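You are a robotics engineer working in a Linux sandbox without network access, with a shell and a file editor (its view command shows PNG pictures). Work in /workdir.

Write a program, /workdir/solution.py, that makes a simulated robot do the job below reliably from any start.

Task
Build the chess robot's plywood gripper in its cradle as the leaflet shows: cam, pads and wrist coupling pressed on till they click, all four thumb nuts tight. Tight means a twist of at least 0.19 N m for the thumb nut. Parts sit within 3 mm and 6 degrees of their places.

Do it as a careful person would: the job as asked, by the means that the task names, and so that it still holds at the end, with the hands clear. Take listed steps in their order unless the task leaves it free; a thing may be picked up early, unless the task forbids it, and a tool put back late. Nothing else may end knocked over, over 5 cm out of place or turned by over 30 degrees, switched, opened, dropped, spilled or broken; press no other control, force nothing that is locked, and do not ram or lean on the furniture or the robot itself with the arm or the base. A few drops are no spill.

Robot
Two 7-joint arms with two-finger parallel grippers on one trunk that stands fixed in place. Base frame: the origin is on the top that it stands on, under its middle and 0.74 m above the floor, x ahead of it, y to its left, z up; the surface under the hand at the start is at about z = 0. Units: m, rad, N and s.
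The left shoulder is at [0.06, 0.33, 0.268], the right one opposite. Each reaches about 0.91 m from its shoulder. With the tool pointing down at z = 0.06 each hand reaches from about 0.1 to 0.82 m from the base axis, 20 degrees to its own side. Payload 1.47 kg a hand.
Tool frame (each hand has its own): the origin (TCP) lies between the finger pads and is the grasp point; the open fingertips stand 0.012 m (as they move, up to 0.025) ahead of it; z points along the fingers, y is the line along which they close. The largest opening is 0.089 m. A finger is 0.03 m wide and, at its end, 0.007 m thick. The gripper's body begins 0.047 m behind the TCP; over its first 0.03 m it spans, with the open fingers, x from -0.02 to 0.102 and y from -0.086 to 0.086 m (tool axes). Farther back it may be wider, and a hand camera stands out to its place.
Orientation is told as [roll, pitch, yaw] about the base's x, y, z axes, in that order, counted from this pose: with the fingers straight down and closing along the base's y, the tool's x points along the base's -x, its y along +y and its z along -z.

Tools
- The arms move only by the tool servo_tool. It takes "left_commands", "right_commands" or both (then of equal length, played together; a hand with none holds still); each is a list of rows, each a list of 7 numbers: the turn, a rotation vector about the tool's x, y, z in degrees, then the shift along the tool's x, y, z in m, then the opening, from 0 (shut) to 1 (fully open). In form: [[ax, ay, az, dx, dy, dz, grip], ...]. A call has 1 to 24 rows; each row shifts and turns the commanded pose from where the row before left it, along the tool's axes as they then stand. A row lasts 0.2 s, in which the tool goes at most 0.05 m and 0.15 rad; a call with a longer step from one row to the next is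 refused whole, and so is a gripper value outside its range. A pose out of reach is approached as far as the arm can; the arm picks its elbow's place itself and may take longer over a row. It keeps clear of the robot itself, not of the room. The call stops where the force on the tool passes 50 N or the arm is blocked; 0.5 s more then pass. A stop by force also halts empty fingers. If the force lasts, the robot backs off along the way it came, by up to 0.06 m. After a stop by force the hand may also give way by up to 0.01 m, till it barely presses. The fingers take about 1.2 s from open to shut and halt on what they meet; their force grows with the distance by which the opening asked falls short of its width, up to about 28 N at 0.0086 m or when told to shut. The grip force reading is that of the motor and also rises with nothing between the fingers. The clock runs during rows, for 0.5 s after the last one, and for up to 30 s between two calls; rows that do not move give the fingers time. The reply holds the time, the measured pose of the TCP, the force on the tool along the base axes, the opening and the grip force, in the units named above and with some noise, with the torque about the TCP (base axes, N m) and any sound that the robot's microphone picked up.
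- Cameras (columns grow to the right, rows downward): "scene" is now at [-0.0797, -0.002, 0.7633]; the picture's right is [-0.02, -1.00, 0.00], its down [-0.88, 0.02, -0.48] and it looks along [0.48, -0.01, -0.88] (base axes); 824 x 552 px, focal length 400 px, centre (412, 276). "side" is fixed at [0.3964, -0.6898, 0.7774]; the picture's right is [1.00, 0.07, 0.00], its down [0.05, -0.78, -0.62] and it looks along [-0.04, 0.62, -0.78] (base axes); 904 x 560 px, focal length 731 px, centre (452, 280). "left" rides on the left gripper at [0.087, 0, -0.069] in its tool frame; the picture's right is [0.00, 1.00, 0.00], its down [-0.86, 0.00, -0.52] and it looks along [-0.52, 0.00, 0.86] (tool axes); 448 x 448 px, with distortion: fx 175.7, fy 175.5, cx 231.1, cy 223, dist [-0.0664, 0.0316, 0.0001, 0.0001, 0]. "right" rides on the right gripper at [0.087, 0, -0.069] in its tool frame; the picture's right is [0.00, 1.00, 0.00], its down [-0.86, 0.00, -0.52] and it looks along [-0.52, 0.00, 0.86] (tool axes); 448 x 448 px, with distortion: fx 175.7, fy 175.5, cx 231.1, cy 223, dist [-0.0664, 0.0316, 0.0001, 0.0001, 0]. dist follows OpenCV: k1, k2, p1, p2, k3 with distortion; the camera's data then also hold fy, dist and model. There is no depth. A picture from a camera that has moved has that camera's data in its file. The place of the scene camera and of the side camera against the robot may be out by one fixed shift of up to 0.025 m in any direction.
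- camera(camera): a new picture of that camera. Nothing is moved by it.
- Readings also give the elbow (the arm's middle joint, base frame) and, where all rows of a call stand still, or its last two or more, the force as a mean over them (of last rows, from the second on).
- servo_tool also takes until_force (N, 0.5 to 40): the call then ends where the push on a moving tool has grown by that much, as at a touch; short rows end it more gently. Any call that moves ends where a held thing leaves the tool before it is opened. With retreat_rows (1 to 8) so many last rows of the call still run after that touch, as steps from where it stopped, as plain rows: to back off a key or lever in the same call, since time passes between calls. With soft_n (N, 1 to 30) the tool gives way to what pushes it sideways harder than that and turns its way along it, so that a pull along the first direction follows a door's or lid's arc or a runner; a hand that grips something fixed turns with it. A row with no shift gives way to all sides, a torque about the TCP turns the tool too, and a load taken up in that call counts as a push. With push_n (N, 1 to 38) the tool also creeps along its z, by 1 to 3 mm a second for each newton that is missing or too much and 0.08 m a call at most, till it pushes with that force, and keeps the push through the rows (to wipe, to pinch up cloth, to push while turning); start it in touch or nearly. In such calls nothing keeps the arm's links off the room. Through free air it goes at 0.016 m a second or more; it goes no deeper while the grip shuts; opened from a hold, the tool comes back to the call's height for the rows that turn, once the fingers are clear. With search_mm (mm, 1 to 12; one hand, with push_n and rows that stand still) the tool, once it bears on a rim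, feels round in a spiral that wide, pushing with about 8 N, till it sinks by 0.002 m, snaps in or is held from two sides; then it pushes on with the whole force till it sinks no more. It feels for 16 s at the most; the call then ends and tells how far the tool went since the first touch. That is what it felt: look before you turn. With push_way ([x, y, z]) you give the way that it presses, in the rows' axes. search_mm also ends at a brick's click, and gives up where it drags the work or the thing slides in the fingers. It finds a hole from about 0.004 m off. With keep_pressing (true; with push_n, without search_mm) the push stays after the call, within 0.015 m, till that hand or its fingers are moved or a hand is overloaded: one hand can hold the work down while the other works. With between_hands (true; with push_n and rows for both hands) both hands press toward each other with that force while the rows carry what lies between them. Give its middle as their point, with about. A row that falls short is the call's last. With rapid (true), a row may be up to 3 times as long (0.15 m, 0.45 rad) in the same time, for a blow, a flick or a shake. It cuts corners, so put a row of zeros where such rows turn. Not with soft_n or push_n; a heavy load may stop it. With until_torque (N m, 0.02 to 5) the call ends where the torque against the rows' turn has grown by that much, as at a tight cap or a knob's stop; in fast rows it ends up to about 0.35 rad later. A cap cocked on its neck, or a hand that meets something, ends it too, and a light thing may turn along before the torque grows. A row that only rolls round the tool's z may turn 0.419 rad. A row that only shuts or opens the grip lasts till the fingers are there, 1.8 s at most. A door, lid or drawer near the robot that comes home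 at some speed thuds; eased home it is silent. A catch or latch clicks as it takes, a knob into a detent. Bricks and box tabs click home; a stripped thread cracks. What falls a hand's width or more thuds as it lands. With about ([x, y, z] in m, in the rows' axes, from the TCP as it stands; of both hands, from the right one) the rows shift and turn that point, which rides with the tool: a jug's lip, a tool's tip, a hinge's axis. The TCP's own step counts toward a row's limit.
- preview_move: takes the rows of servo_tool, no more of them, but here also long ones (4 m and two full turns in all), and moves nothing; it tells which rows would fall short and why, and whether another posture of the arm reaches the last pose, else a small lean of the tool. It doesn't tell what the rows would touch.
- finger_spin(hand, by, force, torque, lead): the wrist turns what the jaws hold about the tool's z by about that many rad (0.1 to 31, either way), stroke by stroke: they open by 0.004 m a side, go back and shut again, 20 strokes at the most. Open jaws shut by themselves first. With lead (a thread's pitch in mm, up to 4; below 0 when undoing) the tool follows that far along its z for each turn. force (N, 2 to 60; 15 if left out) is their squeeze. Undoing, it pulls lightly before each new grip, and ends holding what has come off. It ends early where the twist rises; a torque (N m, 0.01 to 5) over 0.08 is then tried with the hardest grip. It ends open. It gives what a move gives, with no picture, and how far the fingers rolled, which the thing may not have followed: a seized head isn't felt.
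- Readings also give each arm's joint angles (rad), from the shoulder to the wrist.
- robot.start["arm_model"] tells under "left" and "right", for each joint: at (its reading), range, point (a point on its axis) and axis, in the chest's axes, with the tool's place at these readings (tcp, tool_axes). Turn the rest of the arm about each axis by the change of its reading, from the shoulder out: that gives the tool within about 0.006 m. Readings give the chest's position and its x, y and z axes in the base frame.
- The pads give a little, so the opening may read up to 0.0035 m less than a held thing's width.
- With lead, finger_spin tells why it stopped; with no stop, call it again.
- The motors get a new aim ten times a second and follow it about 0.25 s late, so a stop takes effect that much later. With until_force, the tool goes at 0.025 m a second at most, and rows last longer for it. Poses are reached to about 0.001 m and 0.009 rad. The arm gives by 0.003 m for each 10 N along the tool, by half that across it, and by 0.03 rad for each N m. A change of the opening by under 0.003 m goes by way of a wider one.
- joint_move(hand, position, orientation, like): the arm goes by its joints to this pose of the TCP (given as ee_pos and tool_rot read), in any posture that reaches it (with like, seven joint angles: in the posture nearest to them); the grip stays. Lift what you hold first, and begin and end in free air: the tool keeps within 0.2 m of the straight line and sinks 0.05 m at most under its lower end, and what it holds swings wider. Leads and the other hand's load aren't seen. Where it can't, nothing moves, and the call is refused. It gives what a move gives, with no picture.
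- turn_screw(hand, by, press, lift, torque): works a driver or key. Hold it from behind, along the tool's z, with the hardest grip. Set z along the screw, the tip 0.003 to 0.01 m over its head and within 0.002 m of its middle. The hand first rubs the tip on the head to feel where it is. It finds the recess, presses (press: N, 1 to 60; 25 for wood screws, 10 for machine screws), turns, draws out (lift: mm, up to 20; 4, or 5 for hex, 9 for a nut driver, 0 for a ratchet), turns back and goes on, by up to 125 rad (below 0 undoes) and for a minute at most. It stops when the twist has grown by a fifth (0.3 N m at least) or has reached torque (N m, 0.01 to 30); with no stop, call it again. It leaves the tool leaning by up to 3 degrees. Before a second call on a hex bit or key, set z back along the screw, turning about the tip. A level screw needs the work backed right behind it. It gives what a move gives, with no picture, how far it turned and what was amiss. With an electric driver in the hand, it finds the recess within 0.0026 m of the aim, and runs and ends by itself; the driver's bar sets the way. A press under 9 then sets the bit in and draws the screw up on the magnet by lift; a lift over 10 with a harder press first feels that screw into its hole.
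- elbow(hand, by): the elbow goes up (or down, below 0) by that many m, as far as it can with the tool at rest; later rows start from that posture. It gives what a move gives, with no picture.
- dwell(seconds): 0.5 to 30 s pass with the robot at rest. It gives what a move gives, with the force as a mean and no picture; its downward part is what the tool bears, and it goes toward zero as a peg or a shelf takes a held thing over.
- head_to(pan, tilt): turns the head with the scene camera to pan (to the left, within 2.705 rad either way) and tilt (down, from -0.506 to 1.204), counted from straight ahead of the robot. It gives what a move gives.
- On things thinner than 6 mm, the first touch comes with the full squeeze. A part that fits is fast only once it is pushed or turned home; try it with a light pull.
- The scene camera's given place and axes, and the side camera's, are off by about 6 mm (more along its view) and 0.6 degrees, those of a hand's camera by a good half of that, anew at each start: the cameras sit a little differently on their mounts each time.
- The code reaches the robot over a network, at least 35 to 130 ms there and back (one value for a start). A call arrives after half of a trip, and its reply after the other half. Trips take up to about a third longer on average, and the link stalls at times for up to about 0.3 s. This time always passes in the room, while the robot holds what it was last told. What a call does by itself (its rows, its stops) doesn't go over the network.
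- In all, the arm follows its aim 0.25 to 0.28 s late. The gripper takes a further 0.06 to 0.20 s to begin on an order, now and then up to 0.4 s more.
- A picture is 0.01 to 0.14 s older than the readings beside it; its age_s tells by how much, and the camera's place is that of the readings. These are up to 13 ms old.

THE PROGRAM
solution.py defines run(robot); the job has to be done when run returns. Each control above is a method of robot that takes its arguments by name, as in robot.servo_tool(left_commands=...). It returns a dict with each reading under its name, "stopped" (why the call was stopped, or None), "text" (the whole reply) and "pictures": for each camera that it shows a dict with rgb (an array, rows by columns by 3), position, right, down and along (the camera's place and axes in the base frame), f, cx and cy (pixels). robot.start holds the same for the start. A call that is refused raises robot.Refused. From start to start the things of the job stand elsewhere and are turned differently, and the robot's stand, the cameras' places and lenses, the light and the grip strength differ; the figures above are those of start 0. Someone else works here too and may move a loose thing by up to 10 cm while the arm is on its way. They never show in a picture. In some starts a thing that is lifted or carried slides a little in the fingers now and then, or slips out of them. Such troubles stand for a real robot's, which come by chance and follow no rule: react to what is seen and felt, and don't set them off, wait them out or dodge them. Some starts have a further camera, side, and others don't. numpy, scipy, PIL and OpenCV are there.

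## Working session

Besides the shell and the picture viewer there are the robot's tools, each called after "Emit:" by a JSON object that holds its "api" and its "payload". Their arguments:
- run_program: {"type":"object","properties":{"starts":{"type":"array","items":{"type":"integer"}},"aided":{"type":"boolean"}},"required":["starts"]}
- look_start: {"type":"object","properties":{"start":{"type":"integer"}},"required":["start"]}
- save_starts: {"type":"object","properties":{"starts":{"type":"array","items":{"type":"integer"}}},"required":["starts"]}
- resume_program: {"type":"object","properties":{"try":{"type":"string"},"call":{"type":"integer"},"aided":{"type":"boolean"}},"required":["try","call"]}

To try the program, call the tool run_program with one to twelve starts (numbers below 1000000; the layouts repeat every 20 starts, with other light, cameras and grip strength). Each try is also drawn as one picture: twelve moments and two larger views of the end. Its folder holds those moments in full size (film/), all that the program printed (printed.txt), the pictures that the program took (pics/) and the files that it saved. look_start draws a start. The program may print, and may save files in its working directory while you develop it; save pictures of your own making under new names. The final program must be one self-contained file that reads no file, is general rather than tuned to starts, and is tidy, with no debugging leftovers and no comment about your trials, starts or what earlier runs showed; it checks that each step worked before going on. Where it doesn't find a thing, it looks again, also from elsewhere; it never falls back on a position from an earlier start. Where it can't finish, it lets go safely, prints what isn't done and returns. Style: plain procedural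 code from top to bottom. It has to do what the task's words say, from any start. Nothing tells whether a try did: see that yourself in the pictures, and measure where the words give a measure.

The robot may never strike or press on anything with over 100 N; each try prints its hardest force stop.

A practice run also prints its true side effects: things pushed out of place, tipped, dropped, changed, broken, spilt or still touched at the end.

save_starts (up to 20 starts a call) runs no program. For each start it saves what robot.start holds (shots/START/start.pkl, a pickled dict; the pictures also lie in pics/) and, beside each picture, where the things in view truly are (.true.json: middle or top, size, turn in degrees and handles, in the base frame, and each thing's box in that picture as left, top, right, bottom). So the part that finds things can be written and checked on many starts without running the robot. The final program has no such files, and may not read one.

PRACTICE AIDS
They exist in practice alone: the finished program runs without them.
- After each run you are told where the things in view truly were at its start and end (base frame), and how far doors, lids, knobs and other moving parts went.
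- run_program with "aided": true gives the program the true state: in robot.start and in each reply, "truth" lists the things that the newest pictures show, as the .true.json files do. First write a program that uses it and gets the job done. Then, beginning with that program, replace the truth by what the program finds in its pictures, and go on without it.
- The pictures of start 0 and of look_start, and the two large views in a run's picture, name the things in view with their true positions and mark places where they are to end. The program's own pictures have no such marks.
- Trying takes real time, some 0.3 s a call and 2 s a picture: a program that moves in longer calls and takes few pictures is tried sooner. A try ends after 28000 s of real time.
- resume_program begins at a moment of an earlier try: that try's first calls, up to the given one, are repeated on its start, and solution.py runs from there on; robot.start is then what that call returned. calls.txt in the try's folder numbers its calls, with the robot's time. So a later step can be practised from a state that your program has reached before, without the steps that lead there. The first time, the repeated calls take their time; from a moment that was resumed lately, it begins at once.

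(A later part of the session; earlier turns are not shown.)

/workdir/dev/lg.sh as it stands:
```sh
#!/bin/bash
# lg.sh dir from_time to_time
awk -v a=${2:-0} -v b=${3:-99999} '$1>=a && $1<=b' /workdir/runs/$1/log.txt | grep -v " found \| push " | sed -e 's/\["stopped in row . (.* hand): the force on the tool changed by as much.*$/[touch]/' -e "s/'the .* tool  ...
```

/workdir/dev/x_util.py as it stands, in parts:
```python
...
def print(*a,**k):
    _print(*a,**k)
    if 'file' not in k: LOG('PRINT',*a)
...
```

```bash
cd /workdir/dev; ls ../runs | head -40 | tr '\n' ' '; cat ../runs/021_start0/printed.txt | cut -c1-200 | head -70
```

```text
002_start0 003_start0 004_start0 005_start0 006_start0 007_start1 007_start2 008_start0 009_start10 009_start13 009_start3 009_start4 009_start5 009_start6 009_start7 009_start8 009_start9 010_start0 011_start0 012_start0 013_start0 014_start0 015_start0 016_start0 017_start0 018_start0 019_start0 020_start0 021_start0 022_start0 023_start18 023_start6 024_start20 024_start21 024_start22 024_start23 024_start24 024_start25 024_start27 024_start28 down 485.9 2.754 -0.02 5.1 [(0.085, 133.0)] []
turn 0.13 493.9 -2.363 0.09 6.5 [(0.085, 118.0)] []
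turn 0.11 496.1 -2.108 0.12 6.3 [(0.085, 103.0)] []
turn 0.13 498.3 -1.854 0.11 5.7 [(0.085, 88.0)] []
turn 0.17 500.5 -1.602 0.1 5.2 [(0.085, 73.0)] []
turn 0.15 502.7 -1.353 0.13 6.6 [(0.085, 59.0)] []
turn 0.07 504.9 -1.096 0.05 6.4 [(0.085, 43.0)] []
turn 0.10 507.1 -0.843 0.08 6.7 [(0.085, 29.0)] []
turn 0.12 509.3 -0.592 0.14 6.6 [(0.085, 14.0)] []
turn 0.11 511.5 -0.337 0.05 6.1 [(0.085, -1.0)] []
turn 0.17 513.8 -0.079 0.13 6.9 [(0.085, -16.0)] []
turn 0.21 516.0 0.178 0.1 6.6 [(0.085, -31.0)] []
turn 0.08 518.2 0.431 0.09 4.3 [(0.085, -46.0)] []
turn 0.16 520.5 0.686 0.11 6.7 [(0.085, -61.0)] []
turn 0.16 522.7 0.941 0.13 6.7 [(0.085, -76.0)] []
turn 0.09 524.9 1.199 0.09 4.1 [(0.085, -91.0)] []
turn 0.10 527.1 1.454 0.08 4.7 [(0.084, -106.0)] []
turn 0.12 529.3 1.707 0.09 5.7 [(0.084, -121.0)] []
turn 0.13 531.5 1.967 0.08 3.4 [(0.084, -136.0)] []
turn 0.11 533.7 2.222 -0.02 5.2 [(0.084, -151.0)] []
turn 0.10 535.9 2.477 0.07 6.7 [(0.084, -165.0)] []
turn 0.08 538.1 2.731 0.13 6.1 [(0.084, -179.0)] []
turn 0.14 540.3 2.988 0.12 6.4 [(0.084, 173.0)] []
turn 0.20 549.0 -2.257 0.2 6.2 [(0.084, 156.0)] []
turn 0.19 551.4 -1.913 0.12 3.7 [(0.084, 138.0)] []
turn 0.24 553.8 -1.585 0.2 3.4 [(0.084, 122.0)] []
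turn 0.25 556.2 -1.237 0.23 2.7 [(0.084, 113.0)] []
turn 0.33 558.7 -0.902 0.31 3.4 [(0.084, 107.0)] []
turn 0.25 561.1 -0.555 0.29 4.9 [(0.084, 94.0)] []
turn 0.27 563.5 -0.223 0.23 4.4 [(0.084, 94.0)] []
turn 0.30 565.9 0.115 0.3 4.9 [(0.084, 87.0)] []
turn 0.33 568.3 0.452 0.31 4.3 [(0.084, 86.0)] []
turn 0.23 570.7 0.805 0.23 6.1 [(0.084, 81.0)] []
turn 0.36 573.1 1.14 0.36 5.2 [(0.084, 78.0)] []
turn 0.26 575.6 1.48 0.2 5.1 [(0.084, 74.0)] []
turn 0.37 578.0 1.815 0.32 3.5 [(0.084, 71.0)] []
turn 0.17 580.5 2.168 0.17 4.4 [(0.084, 70.0)] []
```

```bash
cd /workdir/dev; cat > pads.py <<'EOF'
import sys,re,ast
for d in sys.argv[1:]:
    out=[];step=None
    for l in open(f'/workdir/runs/{d}/log.txt'):
        m=re.search(r'==== step (\d+)',l)
        if m: step=int(m.group(1))
        if ' truth ' in l and 'plywood finger' in l:
            y=re.findall(r"'plywood finger', \[([-\d.]+), ([-\d.]+), ([-\d.]+)\], ([-\d.]+)",l)
            y=sorted(y,key=lambda a:-float(a[1]))
            out.append(f"{step}:"+'/'.join('%d'%(float(a[3])+90) for a in y))
        if ' pads ' in l: out.append('S')
    print(d,' '.join(out))
EOF
python pads.py 029_start4{0,1,2,5,7,8,9}
```

```text
029_start40 5:-84/-1 6:-4/-4/-1/-1 7:-3/-1 8:-3/-1 9:-4/-1 10:-4/-1 S S 11:0/0 12:0/0 13:0/1 14:0/0 15:0/0 16:0/0 16:7/4 17:7/4 17:7/-8 18:7/-8 18:8/4
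029_start41 5:-89/-1 6:-4/-4/0/0 7:-4/0 8:-4/0 9:-4/0 10:-4/2 S S S S S S S S S S S S S S S S S S S S S S S S S S S
029_start42 5:0/0 6:-5/-5/-1/-1 7:-5/-1 8:-5/-1 9:-5/-1 10:-5/-1 S S 11:0/0 12:0/0 13:1/0 14:0/0 15:0/0 16:1/-1 16:6/1 17:6/1 17:8/3 18:9/4 18:9/4
029_start45 5:-1/92 6:-3/-3/0/0 7:-3/0 8:-3/0 9:-3/0 10:-3/0 S S S 11:0/0 12:0/0 13:0/0 14:0/0 15:0/0 16:0/0 16:8/3 17:8/4 17:7/3 18:7/3 18:8/5 19:7/5 19:7/1 20:8/2 S S S S S S S S S S
029_start47 5:0/0 6:-5/-5/0/0 7:-5/0 8:-5/0 9:-5/0 10:-5/1 S S 11:0/1 12:0/1 13:0/1 14:0/1 15:0/1 16:0/1 16:1/0 17:1/0 17:2/0 18:2/1 18:6/4 19:7/5 19:6/4 20:7/5 S S S S S S S S
029_start48 5:-1/85 6:-4/-4/0/0 7:-4/0 8:-4/0 9:-3/0 10:-3/0 S S 11:0/0 12:0/0 13:1/0 14:0/0 15:1/0 16:0/0 16:8/3 17:8/3 17:8/5 18:8/5 18:8/5 19:8/5
029_start49 5:0/-1 6:-5/-5/0/0 7:-5/0 8:-5/0 9:-4/0 10:-4/0 S S 11:0/1 12:0/0 13:1/1 14:1/0 15:0/0 16:1/0 16:7/0 17:7/0 17:8/0 18:8/0 18:8/5 19:8/5 19:8/-2 20:9/-1 S S S
```

```bash
cd /workdir/dev; ./lg.sh 029_start41 250 480 200 | head -60
```

```text
 266.3 52 look round nut [0.3527 0.1177 0.02 ] [38, 39, 40, 41, 42]
 266.3 54 ==== step 1 servo round 3 calls 185
 266.3 72 resettle spacer left part [499.6 -10.1 14. 0 0 0.2] z [0 0 1.] to [0 0 1.] tool [499.6 -10.1 64.8 -46.3 -173.9 0 ] in tool [0 0 50.9 46.6 173.9 0 ] place [410.5 237. 64.9 0 180. 0 ] drop 0.0
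 296.8 72 refit spacer [0.2 0.3 0 0 0 0.1] 0.77 0.86 43
 301.1 72 closed 0.0142 0.014 [0 0.4 -1.4 0 0.2 0 ]
 308.6 72 set down [-0.1 -0.3 -1.2 -0.1 0.2 0.2] [touch]
 310.9 72 ==== step 1 servo round 4 calls 199
 336.4 73 look round spacer [0.4105 0.2368 0.03 ] [44, 45, 46, 47, 48]
 336.4 74 ==== step 1 servo round 5 calls 220
 336.4 77 resettle right finger left part [207.4 54.8 13.9 0 0. 178.6] z [0. 0 1.] to [0 0 1.] tool [207.4 54.8 40.4 180. -2.2 0 ] in tool [0 0 26.4 0 180. 0 ] place [272. 132. 40.4 127.3 127.3 0 ] dr
 346.5 77 refit right finger [-0.4 -0.1 0 0 0 -0.1] 0.84 0.88 49
 350.9 77 closed 0.034 0.034 [-0.8 1.6 0.1 -0.2 -0.1 0 ]
 358.9 77 set down [-0.4 0.6 0.4 0.1 0.4 -0.4] [touch]
 361.2 77 ==== step 1 servo round 6 calls 234
 394.1 79 look round right finger [0.2709 0.1567 0.025 ] [50, 51, 52, 53, 54]
 394.1 80 ==== step 1 servo round 7 calls 256
 394.1 80 ==== step 1 servo round 8 calls 256
 426.7 83 look round servo [0.1814 0.2171 0.02 ] [55, 56, 57, 58, 59]
 426.7 84 ==== step 1 servo round 9 calls 276
 426.7 87 resettle servo right part [198.7 216.9 10. 69.3 -69.2 -69.2] z [-1. -0.002 0 ] to [0.0001 1. 0 ] tool [185.7 216.9 25.2 180. 0.2 0 ] in tool [13. 0 15.2 -69.3 -69.3 69.3] place [410.5 -207. 
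 455.9 87 closed 0.0402 0.04 [-0.5 -1.1 0.9 0 0. -0.1]
 465.4 87 set down [-1.1 0.4 -6.2 0.1 0 -0.1] [touch]
 467.7 87 ==== step 1 servo round 10 calls 299
```

```bash
cd /workdir/dev; ./lg.sh 029_start41 467 660 220 | grep -v "refit plate"; ./lg.sh 029_start41 1000 1200 250 | grep "pads\|refit" | head -12
```

```text
 467.7 87 ==== step 1 servo round 10 calls 299
 502.0 88 look round servo [0.4101 -0.2019 0.03 ] [61, 62, 63, 64, 65]
 502.0 90 ==== step 1 servo round 11 calls 321
 502.0 92 resettle servo right part [410. -219.5 24. 0.1 127.2 127.2] z [0.0013 1. 0 ] to [0 0 1.] tool [410.1 -198.8 41.8 118.8 118.6 -16.7] in tool [-15. 0 22.8 -80.9 80.9 -61. ] place [285.9 -231.9 36.1 -27.7 -103.3 -
 515.9 92 closed 0.0402 0.04 [0.2 -0.4 0.3 0 0. -0.3]
 525.8 92 set down [6.9 -1.9 -4.5 -0.2 -0.4 0.1] [touch]
 528.1 92 ==== step 1 servo round 12 calls 336
 567.2 93 look round servo [0.2717 -0.2258 0.03 ] [67, 68, 69, 70, 71]
 567.2 95 ==== step 1 servo round 13 calls 365
 567.2 95 fit servo left part [271.8 -224.5 14. 0 0. -119.6] tool [275.8 -217.6 50. -155.6 -90.5 0 ] seat tool [442.5 -23. 59. 0 180. 0 ] 0.016
 575.2 95 refit servo [-0.2 0.3 0 0 0 -0.5] 0.63 0.69 72
 579.6 95 closed 0.0201 0.02 [-1.7 -0.1 -0.8 -0.3 0.1 -0.5]
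 589.5 95 refit servo [0.2 -0.2 0 0. 0 0. ] 0.42 0.45 73
 589.5 95 refit servo [1.6 -0.3 -1.1 -0.6 1.3 0.2] 0.45 0.53 73
 591.1 95 centred [0. -0.5 9. 0 0 -0.1]
 592.5 95 touched [-0.4 -0.5 -0.3 0 0 -0.1] [touch]
 594.7 96 refit servo [-0.5 -0.3 0 0 0 0.1] 0.61 0.75 74
 594.7 96 truth [('servo motor', [450.0, -25.0, 40.0], -90.0, 0)] 
 594.7 96 ==== step 2 cam round 14 calls 382
 596.2 97 resettle cam left part [544.7 264.9 0 0 0 117.9] z [0 0 1.] to [0 0 1.] tool [554.9 270.3 23.7 -43.4 174.7 0 ] in tool [11.5 0 23.7 127.3 127.3 0 ] place [459. 237. 37.7 180. 0 0 ] drop 0.0 0.016
 604.5 97 refit cam [0.5 0 0. 0 0 -0.2] 0.75 0.83 75
 609.2 97 closed 0.0439 0.044 [0. -1.5 0 0 -0.1 0.1]
 619.1 97 set down [-1.9 0.3 -0.1 -0.3 0.2 0 ] [touch]
 621.3 97 ==== step 2 cam round 15 calls 397
 651.1 99 look round cam [0.4687 0.2366 0.0202] [76, 77, 78, 79, 80]
 651.1 100 ==== step 2 cam round 16 calls 419
 651.1 100 fit cam left part [469.7 237.2 14. 0 0. 89.9] tool [469.7 237.2 40.7 127.2 -127.3 0 ] seat tool [440.5 -23. 76.2 0 180. 0 ] 0.016
1008.1 120 refit plate [-0.1 0.1 0 0 0 0 ] 0.73 0.74 116
1008.1 120 refit pad [-0.4 2.5 0 0 0 0 ] 0.34 0.84 116
1008.1 121 refit pad [-0.4 1.2 0 0 0 0 ] 0.4 0.76 116
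1008.1 121 pads [array([0.2, 1.8]), array([0.3, 0.5])] [('grip pad', [302.0, -46.0, 68.0], -159.0, 0), ('grip pad', [302.0, 2.0, 68.0], 172.0, 0)]
1025.9 121 refit plate [0.2 0.2 0 0 0 0 ] 0.71 0.74 117
1025.9 121 refit pad [-0.2 2.6 0 0 0 0 ] 0.34 0.82 117
1025.9 122 refit pad [-0.3 2.1 0 0. 0 0 ] 0.39 0.79 117
1025.9 122 pads [array([0.2, 1.7]), array([0.1, 1.3])] [('grip pad', [302.0, -46.0, 68.0], -159.0, 0), ('grip pad', [303.0, 2.0, 68.0], 172.0, 0)]
1056.7 122 refit plate [-0.2 0 0 0 0 0 ] 0.72 0.73 118
1056.7 122 refit pad [-0.4 2.6 0 0 0 0 ] 0.32 0.83 118
1056.7 122 refit pad [-0.7 1.1 0 0 0 0 ] 0.38 0.76 118
1056.7 122 pads [array([0.3, 1.9]), array([-0.1, 0.4])] [('grip pad', [302.0, -47.0, 68.0], -159.0, 0), ('grip pad', [303.0, 2.0, 68.0], 172.0, 0)]
```

```bash
cd /workdir/dev; ./lg.sh 029_start41 652 760 220 | grep -v "refit plate"; for s in 40 42 45 47 48 49; do grep "truth \[('servo\|truth \[('oval" ../runs/029_start$s/log.txt | cut -c1-100;  done
```

```text
 661.3 100 refit cam [0.1 0.2 0 0 0 0.1] 0.82 0.86 81
 665.8 100 closed 0.0279 0.028 [-0.3 -0.6 -0.2 -0.2 0 -0.1]
 671.6 100 refit cam [0.3 0.8 0 0 0 0 ] 0.39 0.73 82
 671.6 100 refit cam [-0.3 0.2 0.5 0.3 -0.6 0.1] 0.73 0.79 82
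 671.6 100 refit servo [0. 0.1 0 0 0 0 ] 0.73 0.75 82
 673.1 100 centred [0.2 0.3 11.3 -0.1 0 0.1]
 674.3 100 ! ['heard: snap', "stopped in row 1 (left hand): the force on the tool changed by as much as was asked; the commanded pose now lies on the row's line, as far along as the tool got"]
 674.3 100 touched [-0.2 0 5.7 0 0 0.1] ['heard: snap', "stopped in row 1 (left hand): the force on the tool changed by as much as was asked; the commanded pose now lies on the row's line, as far along as the tool got"]
 677.0 100 refit cam [-0.2 -0.2 0 0 0 0 ] 0.37 0.39 83
 677.0 100 truth [('oval cam', [443.0, -24.0, 60.0], 90.0, 9)] 
 677.0 100 ==== step 3 bush round 17 calls 436
 677.0 102 fit bush left part [359.7 263.1 14. 0 0 -0.1] tool [359.7 263.1 55. -23.3 178.5 0 ] seat tool [400.5 1. 64. 23.5 178.5 0 ] 0.016
 683.8 102 refit bush [-0.4 0.3 0 0 0 0 ] 0.67 0.8 84
 686.7 102 met [0.5 0.7 -4.1 -0.1 0 -0.3] [0.2 -0.7 0 ] []
 686.7 102 PRINT Trying again, as the fingers met something on their way down.
 686.7 102 ==== step 3 bush round 18 calls 442
 723.3 103 look round bush [0.3593 0.2634 0.03 ] [85, 86, 87, 88, 89]
 723.3 104 ==== step 3 bush round 19 calls 466
 723.3 105 fit bush left part [359.5 263. 14. 0 0 0.4] tool [359.5 263. 55. 109.1 143.2 0 ] seat tool [400.5 1. 64. 23.5 178.5 0 ] 0.016
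 730.7 105 refit bush [0.3 0.2 0 0 0 0 ] 0.69 0.75 90
 735.1 105 closed 0.0201 0.02 [-1.3 -0.4 -1.4 0.2 -0.3 0 ]
 744.3 105 refit bush [0.3 0 0. 0 0 0 ] 0.56 0.62 91
 744.3 105 refit bush [0.1 -0.5 0.1 -1.3 -0.2 0 ] 0.62 0.66 91
 745.9 105 centred [-0.2 0.2 50.4 0 0.1 -0.2]
 748.9 105 touched [0 -0.9 -0.3 0 0.1 0.3] [touch]
 751.2 105 refit bush [0.4 0 0 0. 0 0. ] 0.54 0.56 92
 751.2 105 truth [('pivot bush', [513.0, 171.0, 33.0], 39.0, 0), ('pivot bush', [401.0, 0.0, 42.0], -155.0, 0)] 
 751.2 105 ==== step 4 bush round 20 calls 483
 751.2 106 fit bush left part [512.6 171.9 14. 0 0 0.2] tool [512.6 171.9 55. -0.2 180. 0 ] seat tool [400.5 -47. 64. -23.5 178.5 0 ] 0.016
 758.6 106 refit bush [0 0.3 0 0 0 -0.1] 0.75 0.78 93
 370.8   68 truth [('servo motor', [451.0, -24.0, 40.0], -90.0, 0)] 
 396.9   69 truth [('oval cam', [442.0, -25.0, 56.0], -96.0, 0)] 
 225.4   50 truth [('servo motor', [450.0, -24.0, 40.0], -90.0, 0)] 
 352.4   62 truth [('oval cam', [441.0, -24.0, 56.0], -91.0, 0)] 
 336.2   57 truth [('servo motor', [452.0, -24.0, 40.0], -90.0, 0)] 
 411.5   61 truth [('oval cam', [442.0, -25.0, 60.0], -90.0, 10)] 
 342.4   65 truth [('servo motor', [452.0, -24.0, 40.0], -90.0, 0)] 
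 387.1   67 truth [('oval cam', [442.0, -24.0, 56.0], -90.0, 0)] 
 236.7   54 truth [('servo motor', [450.0, -23.0, 40.0], -90.0, 0)] 
 259.6   55 truth [('oval cam', [441.0, -23.0, 56.0], 91.0, 0)] 
 237.3   45 truth [('servo motor', [451.0, -24.0, 40.0], -90.0, 0)] 
 369.1   61 truth [('oval cam', [441.0, -24.0, 56.0], -89.0, 0)] 
```

```bash
cd /workdir/dev; for s in 40 41 42 43 44 45 46 47 48 49; do echo "== $s"; ./lg.sh 029_start$s 0 9999 130 | grep " met \[" | head -8; done
```

```text
== 40
 599.1 82 met [-1.1 -1.3 -7.5 0 0.3 -0.2] [0.7 2. -0.5] [touch]
== 41
 686.7 102 met [0.5 0.7 -4.1 -0.1 0 -0.3] [0.2 -0.7 0 ] []
== 42
3049.6 228 met [12.6 0.5 -19.8 0 0 0 ] [0. -0.4 -0.6] ["left hand out of reach, approached as far as the arm can: row 1 (row 1: th
3115.6 297 met [11. -0.8 -17.8 -0.3 -0.2 0.1] [0.5 0.3 -0.4] ["left hand out of reach, approached as far as the arm can: row 1 (ro
== 43
== 44
== 45
 478.8 70 met [0.2 -3.5 -1. 0 0. 0.1] [-0.6 -0.2 -0.4] []
 593.1 80 met [1.6 2.1 -6.1 -0.2 0.1 -0.3] [-0.5 0 0.1] [touch]
 828.3 104 met [2.6 0.2 2.5 -0.1 -0.1 0.3] [0.3 -0.3 0.1] [touch]
1002.8 121 met [0.9 -3.5 0.2 -0.2 0 0.3] [0.4 0.3 -0.6] []
1316.2 144 met [2.3 0.1 3.3 0 0. 0.1] [0. 0.2 -0.1] []
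1552.2 149 met [-0.2 -1.6 -3.1 0 0.1 0 ] [-0.5 1. -0.3] []
2658.9 171 met [-3.6 -2.3 -1.3 -0.2 -0.3 -0.2] [0.8 0.1 -0.4] []
3204.0 203 met [0.9 -0.3 -10.5 0.1 0.2 -0.1] [0.2 0.3 0 ] [touch]
== 46
 346.0 70 met [0.8 2.2 -3.6 -0.1 0.2 0.1] [0.5 -0.2 -0.1] []
== 47
 411.6 72 met [-2.2 0.9 2.9 0 0.2 -0.1] [0.2 0.1 -0.3] []
 520.2 102 met [-3.5 -1.4 -2.5 0 -0.1 0.3] [-0.4 0.1 0.2] []
1655.6 189 met [2.9 3.8 0.5 0 0.1 0.1] [0.9 -0.6 0.8] []
1975.0 193 met [-0.7 1.3 -7.9 0.2 0 0 ] [-0.7 0.6 5.2] [touch]
2014.9 197 met [-1.5 -3.5 1.2 0.1 -0.1 0.1] [0.7 0.5 -0.2] []
2610.2 206 met [3.1 2.4 1.3 -0.1 0 0 ] [0. 0.3 0 ] []
2695.6 211 met [-0.6 0.4 -10.4 0.2 0.2 0.3] [0.2 0.4 1.7] [touch]
2709.7 212 met [-2.3 0.9 -10.3 0.3 0.2 0.1] [-0.6 -0.1 1.4] [touch]
== 48
 750.3 105 met [1.7 2. -3. -0.1 -0.3 0 ] [-0.3 -0.2 0.5] []
 787.3 109 met [-2.5 -1.3 -2.7 0 0.1 -0.1] [-0.3 -0.2 0 ] []
2602.6 205 met [0.2 3.1 2.7 0 0.1 0 ] [-0.7 1. 0.5] []
3256.6 217 met [1.9 -1.2 3.1 0 0.3 0.4] [0.4 0.2 0.8] []
== 49
3277.0 217 met [0.1 -0.1 -10.2 0.2 0.2 -0.1] [-0.4 0.5 2. ] [touch]
3289.4 218 met [-0.3 -0.7 -10.5 0.1 0.3 -0.1] [-0.7 -1. 1.5] [touch]
3304.5 218 met [-0.6 -0.8 -9.7 0.2 -0.1 -0.2] [0. -0.2 0.2] [touch]
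```

```bash
cd /workdir/dev; cat > ins.py <<'EOF'
import sys,re
for d in sys.argv[1:]:
    print('==',d);line=''
    for l in open(f'/workdir/runs/{d}/log.txt'):
        w=l.split()
        if len(w)<3: continue
        if w[2]=='fit':
            if line: print(line)
            line=f"{w[0]} {w[3][:5]}{w[4][:1] if w[4]=='finger' else ''}:"
        if w[2] in('touched','searched','pressed','homed'):
            v=re.search(r'\[([^\]]*)\]',l).group(1).split();line+=f" {w[2][0]}({v[0]},{v[1]},{v[2]})"
        if w[2]=='!' and 'heard' in l: line+=' '+re.search(r'heard: ([^\']*)',l).group(1).upper()[:12]
        if w[2]=='PRINT' and 'Trying' in l: line+=' !'+' '.join(w[6:])[:30] if line.count('!')<2 else ''
    print(line)
EOF
python ins.py 029_start4{0,1,2,5,7,8,9} | grep "==\|cam\|pad\|coupl\|servo\|leftf\|rightf"
```

```text
== 029_start40
172.2 servo: !the servo is not where it was 
339.6 servo: t(0.9,-0.1,-0.7)
372.2 cam: t(-0.6,0.7,6.6) SNAP s(-0.3,0.,-0.2)
443.3 leftf: t(1.5,-0.5,-0.1)
471.4 rightf: t(0.3,0.8,3.1) s(-0.1,1.6,-1.3)
590.5 pad: !the fingers met something on t
625.1 pad: SNAP t(-0.4,0.9,-0.8)
652.5 pad: SNAP t(-0.,0.1,-0.2)
== 029_start41
567.2 servo: t(-0.4,-0.5,-0.3)
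651.1 cam: SNAP t(-0.2,0.,5.7)
776.6 leftf: t(1.1,-0.8,0.4)
798.9 rightf: t(-0.1,-0.5,12.5) s(-0.7,-0.4,0.4)
896.7 pad: SNAP t(-0.2,0.8,0.2)
930.2 pad: t(0.1,-0.4,9.2) SNAP s(0.8,-0.9,0.) !the fingers do not stay straig !the fingers do not stay straig
== 029_start42
169.7 servo: t(0.2,0.6,-0.2)
321.7 cam: t(0.2,-0.2,7.2) SNAP s(0.2,0.4,0.5)
536.2 leftf: t(0.1,0.3,0.2)
563.3 rightf: t(-0.8,-0.1,10.6) s(0.7,0.5,-3.3) t(1.1,-0.4,-2.9) t(0.7,-0.5,9.4) s(3.2,-0.9,-4.4) !the right finger does not go o
689.3 rightf: t(-0.2,-0.2,-0.6)
878.8 pad: t(-0.,-0.1,9.4) SNAP s(-0.7,-1.,-0.2)
919.5 pad: SNAP t(-0.1,1.,-0.5)
== 029_start45
302.4 servo: t(0.9,0.,0.4)
337.5 cam: !the fingers missed the cam.
385.1 cam: SNAP t(-0.4,0.3,5.6)
551.0 leftf: t(0.7,0.3,-0.2) !the fingers met something on t
681.6 rightf: t(0.5,1.2,0.5)
881.6 pad: t(-0.9,0.2,0.3) SNAP p(0.3,-0.6,0.4) POP
905.3 pad: t(0.,-0.,10.3) SNAP s(-0.4,0.4,0.5) SNAP
3144.0 coupl: t(-0.3,-0.6,15.2) s(-0.4,-0.2,3.3) p(-0.2,-0.1,2.8) SNAP p(-0.3,-0.1,-0.4) !the fingers met something on t !the fingers met something on t
== 029_start47
315.6 servo: t(1.2,-0.3,0.4)
343.8 cam: t(0.6,-0.1,7.1) SNAP s(-0.2,-0.4,0.4)
645.1 leftf: t(0.9,0.6,12.6) s(-0.9,-1.1,-0.4)
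678.2 rightf: t(-0.,-0.2,0.6)
774.9 pad: t(1.4,-0.1,-0.1) p(1.2,0.8,-0.4) p(0.8,1.1,-0.5) p(0.6,2.3,-1.7) !the pad does not click this wa
910.1 pad: t(-1.1,-0.7,8.4) SNAP s(-0.5,0.9,-2.2)
1078.7 pad: t(0.4,-0.8,9.2) SNAP s(0.7,-0.7,-0.7)
2598.7 coupl: !the fingers met something on t
2642.3 coupl: t(0.1,0.3,8.4) SNAP s(0.2,1.1,0.4) !the fingers met something on t !the fingers met something on t
== 029_start48
173.3 servo: t(0.8,0.2,4.6) s(-0.5,-0.1,0.5)
238.1 cam: t(-0.3,-0.2,6.3) SNAP s(-0.3,0.4,0.2)
327.0 leftf: t(0.3,0.6,-0.8)
351.4 rightf: t(0.5,-0.4,-0.4)
528.3 pad: SNAP t(-0.5,-1.6,-0.2)
664.1 pad: t(0.4,0.3,9.3) SNAP s(-0.4,0.4,-0.5)
== 029_start49
170.2 servo: t(-0.4,-0.4,0.3)
345.7 cam: SNAP t(0.,-0.5,-0.1)
440.2 leftf: t(0.4,0.8,0.1)
463.7 rightf: t(-0.2,-0.2,-0.3)
614.2 pad: t(0.,-0.2,8.7) SNAP s(0.8,-0.5,-0.9)
639.3 pad: t(0.2,-0.1,10.1) SNAP s(0.5,-0.6,0.3)
3226.7 coupl: t(0.5,0.1,8.4) SNAP s(-0.1,0.5,-1.) !the fingers met something on t !the fingers met something on t
```

```bash
cd /workdir/dev; ./lg.sh 029_start42 563 700 200 | grep -v "refit plate\|===="; echo; ./lg.sh 029_start45 881 935 250 | grep -v "refit plate\|====";  echo; ./lg.sh 029_start47 774 930 330 | grep -v "refit plate\|===="
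```

```text
 563.3 81 refit left finger [-0.7 0.8 0 0 0 -0.3] 0.41 0.83 72
 563.3 81 truth [('plywood finger', [375.0, 3.0, 61.0], -90.0, 0), ('plywood finger', [386.0, 100.0, 26.0], -90.0, 0)] 
 563.3 81 fit right finger left part [411.8 100.1 14.1 0 0. -0.1] tool [411.8 100.1 40.5 -0.1 -180. 0 ] seat tool [401.7 -49. 75.4 -0.1 -180. 0 ] 0.016
 568.7 81 refit right finger [0.2 -0.2 0 0 0 -0.1] 0.9 0.93 73
 572.9 81 closed 0.034 0.034 [0.5 -0.3 -0.8 -0.2 -0.1 -0.2]
 578.6 82 refit right finger [0.2 -1.1 0 0. 0 -0.8] 0.4 0.71 74
 578.6 82 refit right finger [-0.1 -0.2 0.8 -0.3 0.2 -0.1] 0.71 0.84 74
 580.2 82 centred [0.9 -0.1 23.8 0 -0.1 -0.1]
 581.7 82 touched [-0.8 -0.1 10.6 0 0 -0.1] [touch]
 599.4 82 searched [0.7 0.5 -3.3 -0.2 0.2 -0.2]
 600.3 82 refit right finger [0.7 -0.1 0 0 0 0. ] 0.19 0.25 75
 600.3 82 refit right finger [0. -0.2 1.7 0.1 -1.7 -0.2] 0.25 0.35 75
 601.9 82 centred [0.2 -0.3 23.3 0 -0.1 0 ]
 603.5 82 touched [1.1 -0.4 -2.9 0 -0.2 0 ] []
 604.5 83 refit right finger [0.4 0 0 0 0 0.1] 0.24 0.27 76
 604.5 83 refit right finger [0.2 0 1.3 0 -2.9 -0.1] 0.27 0.35 76
 605.9 83 centred [0. 0.1 24.4 0 -0.2 0.1]
 607.5 83 touched [0.7 -0.5 9.4 0 -0.2 0.1] [touch]
 625.4 83 searched [3.2 -0.9 -4.4 -0.2 -0.1 4.2]
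 626.2 83 PRINT Trying again, as the right finger does not go on.
 634.9 83 set down [-1.9 0.8 2. -0.1 -0.1 0 ] [touch]
 661.6 84 look round right finger [0.374 0.1754 0.0237] [77, 78, 79, 80, 81]
 689.3 88 checked plate 0.72 2240
 689.3 88 refit servo [0.2 -0.2 0 0. 0 0 ] 0.72 0.75 82
 689.3 88 checked servo 0.75 214
 689.3 88 refit cam [0. -0.3 0 0. 0 -0.1] 0.8 0.83 82
 689.3 88 checked cam 0.83 489
 689.3 88 refit bush [-0.4 -0.2 0 0 0 0 ] 0.65 0.66 82
 689.3 88 checked bush 0.66 236
 689.3 89 refit bush [-0.2 0.1 0 0 0 0 ] 0.72 0.74 82
 689.3 89 checked bush 0.74 624
 689.3 91 refit left finger [-0.1 0.6 0 0 0 -0.4] 0.6 0.82 82
 689.3 91 checked left finger 0.82 1302
 689.3 92 fit right finger left part [397.6 177. 14.1 0 0. -15.4] tool [397.6 177. 40.5 -178.4 24.1 0 ] seat tool [401.7 -49. 75.4 180. -0.1 0 ] 0.016

 881.6 108 refit collar [0.4 0.2 0 0 0 0. ] 0.6 0.68 112
 881.6 108 truth [('collar', [400.0, 1.0, 66.0], -113.0, 0), ('collar', [401.0, -48.0, 66.0], -14.0, 0)] [('plywood finger', [376.0, 3.0, 61.0], -93.0, 0), ('plywood finger', [376.0, -49.0, 61.0], -90.0, 0), ('grip pad', [233.0, 69.0, 21.0], -85.0, 0
 881.6 111 fit pad left part [233.8 68.9 14. 0 0. -0.4] tool [233.8 68.9 42. -0.6 -180. 0 ] seat tool [304. 0 89. -23.4 -178.5 0 ] 0.016
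 889.7 111 refit pad [0.2 0.1 0 0 0 -0.2] 0.77 0.79 113
 894.0 111 closed 0.0178 0.018000000000000002 [0. -1.3 2.7 -0.1 0 0.3]
 898.3 111 refit pad [-0.1 0.2 0 0 0 0 ] 0.46 0.48 114
 898.3 111 refit pad [0 0.1 0 -0.1 0.1 0 ] 0.48 0.49 114
 898.3 112 refit left finger [0.6 -0.4 0 0. 0 -3.4] 0.35 0.69 114
 900.2 112 centred [0. 0.1 14.1 0.2 0.1 0 ]
 901.8 112 touched [-0.9 0.2 0.3 -0.2 0 0.1] [touch]
 902.9 112 ! ['heard: snap']
 902.9 112 pressed [0.3 -0.6 0.4 -0.2 -0.3 0.3]
 904.3 112 ! ['heard: pop']
 905.3 112 refit pad [-0.2 5.3 0 0 0 0 ] 0.18 0.69 115
 905.3 112 truth [('grip pad', [303.0, 5.0, 68.0], -99.0, 0), ('grip pad', [239.0, 259.0, 21.0], 132.0, 0)] [('plywood finger', [376.0, 2.0, 61.0], -93.0, 0), ('plywood finger', [376.0, -49.0, 61.0], -90.0, 0), ('grip pad', [303.0, 5.0, 68.0], -99.0,
 905.3 115 fit pad right part [239.9 259.2 14. 0 0. -0.1] tool [239.9 259.2 42. 23.4 -178.5 0 ] seat tool [304. -48. 89. -46.5 -173.9 0 ] 0.016
 928.1 116 refit pad [-0.3 -0.2 0 0 0 0 ] 0.79 0.83 116
 932.5 116 closed 0.0167 0.018000000000000002 [-2.2 -1.9 0.7 -0.1 0.4 0.2]

 774.9 120 refit collar [-0.2 0.4 0 0 0 0 ] 0.6 0.7 88
 774.9 120 truth [('collar', [400.0, -47.0, 66.0], -112.0, 0), ('collar', [400.0, 0.0, 66.0], -10.0, 0)] [('plywood finger', [376.0, 4.0, 61.0], -95.0, 0), ('plywood finger', [376.0, -49.0, 61.0], -90.0, 0), ('grip pad', [190.0, 231.0, 7.0], 113.0, 180), ('grip pad', [329.0, 257.0, 21.0], -81.0, 0)]
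 774.9 123 fit pad right part [190.5 231.6 0 0 0. 0 ] tool [190.5 231.6 28. 46.6 -173.9 0 ] seat tool [303.8 1.1 89. -23.6 -178.5 0 ] 0.016
 797.1 123 refit pad [-0.5 -0.8 0 0 0 -0.1] 0.57 0.88 89
 802.2 123 closed 0.0179 0.018000000000000002 [-1.2 -0.5 -2.2 0.1 0.1 0 ]
 807.3 123 refit pad [0.5 0.3 0 0 0 0. ] 0.39 0.58 90
 807.3 123 refit pad [0.2 0 -0.1 -0.5 0.2 0 ] 0.58 0.6 90
 807.3 124 refit left finger [-0.2 0.1 0 0 0 -4.5] 0.3 0.74 90
 809.3 124 centred [-0.2 -0.3 13.9 -0.2 -0.1 -0.3]
 810.8 124 touched [1.4 -0.1 -0.1 -0.2 -0.1 0.2] [touch]
 812.0 124 pressed [1.2 0.8 -0.4 0.1 0.2 0.4]
 813.2 124 pressed [0.8 1.1 -0.5 0.3 0.2 0.3]
 814.4 124 pressed [0.6 2.3 -1.7 0.3 0.3 0.4]
 814.4 124 refit pad [0.6 0.4 0 0 0 0. ] 0.22 0.49 91
 814.4 124 refit pad [0 0.1 0.5 0 0 0 ] 0.49 0.61 91
 814.4 124 refit left finger [-0.1 0.3 0 0 0 -4.3] 0.18 0.55 91
 826.7 124 refit pad [0.4 0.2 0 0 0 0. ] 0.45 0.58 92
 826.7 125 refit pad [-0.3 -0.2 0.7 -0.2 -0.1 0 ] 0.58 0.63 92
 826.7 125 refit left finger [1.2 -0.3 0 0. 0 -5.6] 0.27 0.67 92
 826.7 125 refit left finger [0.7 1.1 7.9 -7.7 1.1 1.3] 0.67 0.61 92
 826.7 125 twisted off 0.66809574181946 0.6138491284258738 [('grip pad', [305.0, 11.0, 81.0], 60.0, 180), ('grip pad', [329.0, 257.0, 21.0], -81.0, 0)] [('plywood finger', [378.0, 5.0, 61.0], -95.0, 0), ('plywood finger', [377.0, -49.0, 61.0], -90.0, 0)]
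 826.7 125 PRINT Trying again, as the pad does not click this way up.
 839.3 127 set down [2.2 0.7 2. -0.1 0.3 0.1] [touch]
 880.9 128 look round pad [0.2739 -0.2036 0.02 ] [93, 94, 95, 96, 97]
 891.4 130 PRINT LIKE MISSED left [0.8645 0.0007 0 2.1664 -0.2124 0.8487 -2.1466] [1.168 0 -0.304 2.168 -0.213 0.846 -2.149]
 910.1 131 checked plate 0.6 1856
 910.1 131 refit servo [-0.3 -0.2 0 0 0 -0.1] 0.58 0.63 98
 910.1 132 checked servo 0.63 193
 910.1 132 refit cam [-0.4 0.1 0 0 0 -0.1] 0.73 0.77 98
 910.1 132 checked cam 0.77 456
 910.1 132 refit bush [0.2 -0.1 0 0. 0 0. ] 0.63 0.65 98
 910.1 132 checked bush 0.65 48
 910.1 132 refit bush [0.1 0.2 0 0 0 0. ] 0.5 0.56 98
 910.1 132 checked bush 0.56 38
 910.1 134 refit left finger [1.2 0.7 0 0 0 -5.5] 0.23 0.7 98
 910.1 134 checked left finger 0.7 1188
 910.1 137 refit right finger [0.4 0.6 0 0 0 -0.3] 0.55 0.75 98
 910.1 137 checked right finger 0.75 1140
 910.1 137 refit collar [1.2 0.2 0 0 0 0. ] 0.44 0.65 98
 910.1 137 checked collar 0.65 344
 910.1 137 refit collar [0.3 0.3 0 0 0 0 ] 0.62 0.67 98
 910.1 137 checked collar 0.67 344
 910.1 139 fit pad left part [330.1 258.1 14. 0 0. 0.1] tool [330.1 258.1 41.9 -23.3 -178.5 0 ] seat tool [303.8 1.1 89. -89.9 155.9 0 ] 0.016
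 925.9 139 refit pad [0.2 0.1 0 0 0 -0.1] 0.76 0.79 103
```

```bash
cd /workdir/dev; ./lg.sh 029_start40 372 398 200 | grep -v "refit plate\|===="; echo; ./lg.sh 029_start45 932 1010 200 | grep -v "refit plate\|====";  echo; ./lg.sh 029_start45 337 415 200 | grep -v "refit plate\|====\|checked"
```

```text
 372.2 68 fit cam left part [391. 254.2 14. 0 0 -170.7] tool [391. 254.2 40.7 14.5 -179.4 0 ] seat tool [442. -23.7 76.2 -0.1 -180. 0 ] 0.016
 379.1 68 refit cam [-0.1 0.2 0 0. 0 0.3] 0.77 0.8 52
 383.4 68 closed 0.0282 0.028 [1.5 2.3 1.2 -0.1 0 -0.1]
 389.8 69 refit cam [-0.6 -0.3 0 0. 0 0 ] 0.37 0.52 53
 389.8 69 refit cam [0 0.1 0.2 -0.2 -0.2 -2.3] 0.52 0.61 53
 389.8 69 refit servo [0.1 -0.1 0 0. 0 0. ] 0.66 0.68 53
 391.3 69 centred [-0.8 0.4 11.7 0.2 -0.1 0.1]
 392.5 69 touched [-0.6 0.7 6.6 0.2 -0.1 0 ] [touch]
 394.8 69 ! [went [-0.0003, 0.0003, -0.0062]', 'heard: snap', sank]
 394.8 69 searched [-0.3 0 -0.2 -0.4 0.1 0.2]
 396.9 69 refit cam [-0.5 0.5 0 0 0 0 ] 0.39 0.55 54
 396.9 69 truth [('oval cam', [442.0, -25.0, 56.0], -96.0, 0)] 
 396.9 70 fit bush left part [326.1 248.4 14. 0 0. -0.2] tool [326.1 248.4 55. 23.2 -178.5 0 ] seat tool [402. 0.4 64. -23.6 -178.4 0 ] 0.016

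 932.5 116 closed 0.0167 0.018000000000000002 [-2.2 -1.9 0.7 -0.1 0.4 0.2]
 940.4 116 refit pad [-0.2 0 0 0 0 0 ] 0.51 0.52 117
 940.4 116 refit pad [0.3 -0.1 -0.6 -0.3 1.2 0 ] 0.52 0.59 117
 940.4 117 refit right finger [0.5 0.1 0 0 0 -0.2] 0.58 0.79 117
 942.1 117 centred [-0.3 -0.2 13.6 0.1 0.1 -0.1]
 943.2 117 touched [0. 0 10.3 0 0.1 -0.1] [touch]
 945.3 117 ! [went [-0.0001, 0.0002, -0.0005]', 'heard: snap', sank]
 945.3 117 searched [-0.4 0.4 0.5 0 -0.5 -0.1]
 947.5 117 refit pad [-0.5 0.8 0 0 0 0 ] 0.45 0.81 118
 947.5 117 truth [('grip pad', [303.0, 5.0, 68.0], -99.0, 0), ('grip pad', [303.0, -47.0, 68.0], 82.0, 0)] [('plywood finger', [376.0, 2.0, 61.0], -93.0, 0), ('plywood finger', [376.0, -49.0, 61.0], -
 953.6 118 refit pad [-0.2 5.2 0 0 0 0 ] 0.32 0.84 119
 953.6 118 refit pad [-0.4 0.7 0 0 0 0 ] 0.45 0.72 119
 953.6 118 pads [array([0.3, 4.8]), array([0.2, 0.2])] [('grip pad', [303.0, 5.0, 68.0], -99.0, 0), ('grip pad', [303.0, -47.0, 68.0], 82.0, 0)]
 962.4 118 ! ['heard: snap']
 969.0 118 refit pad [0. 1.9 0 0 0. 0 ] 0.4 0.8 120
 969.0 119 refit pad [-0.1 0.9 0 0 0 0 ] 0.43 0.69 120
 969.0 119 pads [array([0.6, 1.2]), array([0.5, 0.2])] [('grip pad', [303.0, 1.0, 68.0], -98.0, 0), ('grip pad', [303.0, -47.0, 68.0], 82.0, 0)]
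 987.3 119 refit pad [-0.1 1. 0 0 0 0 ] 0.42 0.81 121
 987.3 119 refit pad [-0.4 0.8 0 0 0 0 ] 0.41 0.7 121
 987.3 119 pads [array([0.6, 0.5]), array([0.4, 0.3])] [('grip pad', [303.0, 1.0, 68.0], -98.0, 0), ('grip pad', [303.0, -47.0, 68.0], 82.0, 0)]
 987.3 120 fit spacer right part [508. -382.8 14. 0 0. 0.1] tool [508. -382.8 78.4 23.6 -178.4 0 ] seat tool [467. 21.1 87.4 -46.5 -173.9 0 ] 0.016
 998.5 121 PRINT LIKE MISSED right [-0.1173 -0.0306 0 2.1601 -0.0001 1.012 2.7612] [0.124 -0.031 -0.241 2.159 -0.003 1.012 2.763]
 999.7 121 refit spacer [0.9 0.1 0 0 0 0. ] 0.57 0.76 122
1002.8 121 met [0.9 -3.5 0.2 -0.2 0 0.3] [0.4 0.3 -0.6] []
1002.8 121 PRINT Trying again, as the fingers met something on their way down.

 337.5 58 fit cam left part [482. 253. 14. 0 0 -151.8] tool [482. 253. 40.7 -43.9 174.6 0 ] seat tool [442. -23.9 76.2 0.1 -180. 0 ] 0.016
 353.8 58 refit cam [-0.1 0 0 0 0 0. ] 0.79 0.8 51
 358.2 58 closed 0.0001 0.028 [-3.5 0.5 -0.1 -0.3 -0.1 0.1]
 359.6 58 PRINT Trying again, as the fingers missed the cam.
 385.1 60 look round cam [0.482 0.2531 0.02 ] [52, 53, 54, 55, 56]
 385.1 61 fit cam left part [441.9 221.9 14. 0 0. -152.5] tool [441.9 221.9 40.7 -42.7 174.9 0 ] seat tool [442. -23.9 76.2 0.1 -180. 0 ] 0.016
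 396.2 61 refit cam [-0.1 0.1 0 0 0 0.1] 0.75 0.78 57
 400.3 61 closed 0.028 0.028 [0.9 1.2 1.5 0 0. 0.1]
 406.5 61 refit cam [-0.4 0.6 0 0 0 0. ] 0.41 0.7 58
 406.5 61 refit cam [0.4 0.1 0.5 -0.3 0 0.4] 0.7 0.73 58
 406.5 61 refit servo [0.2 0.1 0 0 0 0 ] 0.64 0.68 58
 407.9 61 centred [-0.2 -0.1 11.2 0.2 0 0.1]
 409.1 61 ! ['heard: snap', "stopped in row 1 (left hand): the force on the tool changed by as much as was asked; the commanded pose now lies on the row's line, as far along as the tool got"]
 409.1 61 touched [-0.4 0.3 5.6 0.2 0 0.1] ['heard: snap', "stopped in row 1 (left hand): the force on the tool changed by as much as was asked; the commanded pose now lies on the row's line, as far a
 411.5 61 refit cam [0.1 0.2 0 0 0 0. ] 0.36 0.37 59
 411.5 61 truth [('oval cam', [442.0, -25.0, 60.0], -90.0, 10)] 
 411.5 65 fit bush right part [301.9 307.2 14. 0 0. 0.2] tool [301.9 307.2 55. 0.3 -180. 0 ] seat tool [402. 0 64. -23.4 -178.5 0 ] 0.016
```

```bash
cd /workdir/dev; cat > srch.py <<'EOF'
import sys,re,collections
out=collections.defaultdict(list);n=collections.Counter()
for d in sys.argv[1:]:
    for l in open(f'/workdir/runs/{d}/log.txt'):
        w=l.split()
        if len(w)<3: continue
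        if w[2]=='fit': k=w[3] if w[4]!='finger' else 'finger'
        if w[2] in('touched','searched'):
            v=[float(x) for x in re.search(r'\[([^\]]*)\]',l).group(1).split()]
            if w[2]=='touched': t0=float(w[0]);h=v[2];n[k]+=1
            else: out[k].append(f"{h:.0f}>{v[2]:.1f}/{float(w[0])-t0:.0f}s")
for k in n: print(k,n[k],len(out[k]),*out[k])
EOF
python srch.py 029_start4{0,1,2,3,4,5,7,8,9}; grep -h "gave up\|gives up\|16 s\|slid" ../runs/029_start4?/log.txt | cut -c1-260 | head
```

```text
servo 9 1 5>0.5/8s
cam 9 5 7>-0.2/2s 7>0.5/2s 6>-0.1/2s 7>0.4/3s 6>0.2/2s
bush 19 6 46>0.0/10s 50>2.7/6s 3>1.1/10s 16>-1.3/10s 24>-1.4/20s 49>2.2/5s
finger 19 5 3>-1.3/12s 12>0.4/3s 11>-3.3/18s 9>-4.4/18s 13>-0.4/9s
collar 15 4 8>-0.0/10s 8>1.3/8s 7>-1.5/5s 8>0.4/8s
pad 15 8 9>0.0/2s 9>-0.2/2s 10>0.5/2s 8>-2.2/12s 9>-0.7/2s 9>-0.5/2s 9>-0.9/2s 10>0.3/2s
spacer 24 10 54>-0.7/11s 15>-0.3/10s 3>-0.7/9s 35>-0.7/12s 70>-0.8/16s 68>-0.6/12s 34>-0.8/12s 31>-1.8/20s 69>-1.1/12s 7>-0.9/18s
cover 6 2 6>-1.5/13s 5>-0.6/8s
nut 22 8 8>-1.4/18s 8>-1.3/18s 10>0.2/4s 9>-2.0/18s 10>-0.0/5s 9>-0.3/6s 8>-1.5/4s 9>-0.6/5s
coupling 3 3 15>3.3/9s 8>0.4/14s 8>-1.0/14s
2733.1  216 stroke 0 [1.7 0.9 2.8] [ 0.   -0.01 -0.02] [ 0.8  0.1 -0.8] []
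2744.2  216 stroke 1 [0.5 2.1 2.1] [ 0.04 -0.04 -0.03] [ 0.6  0.3 -0.9] []
2755.0  216 stroke 2 [2.8 2.  0.8] [ 0.02 -0.05 -0.01] [ 0.8  0.1 -1.5] []
2766.5  216 stroke 3 [ 3.   1.6 -0.1] [ 0.03 -0.03  0.02] [ 0.8 -0.1 -1.4] []
2777.9  216 stroke 4 [2.3 2.2 1.5] [ 0.03 -0.01  0.  ] [ 0.5  0.2 -1.5] []
2788.8  216 stroke 5 [1.7 1.5 0.1] [-0.03 -0.01  0.02] [ 0.7  0.1 -1.6] []
2799.6  216 stroke 6 [0.6 2.  2.4] [0.01 0.04 0.17] [ 0.2  0.6 -1.2] []
2810.5  216 stroke 7 [1.6 1.7 0.5] [ 0.07 -0.06  0.17] [ 0.   0.6 -2.1] []
2821.4  216 stroke 8 [-0.1 -0.9  0.3] [-0.03  0.03  0.17] [ 0.8  0.4 -1.2] []
2832.1  216 stroke 9 [-0.2  2.   0.3] [ 0.1  -0.03  0.2 ] [ 0.4  0.8 -1.9] []
```

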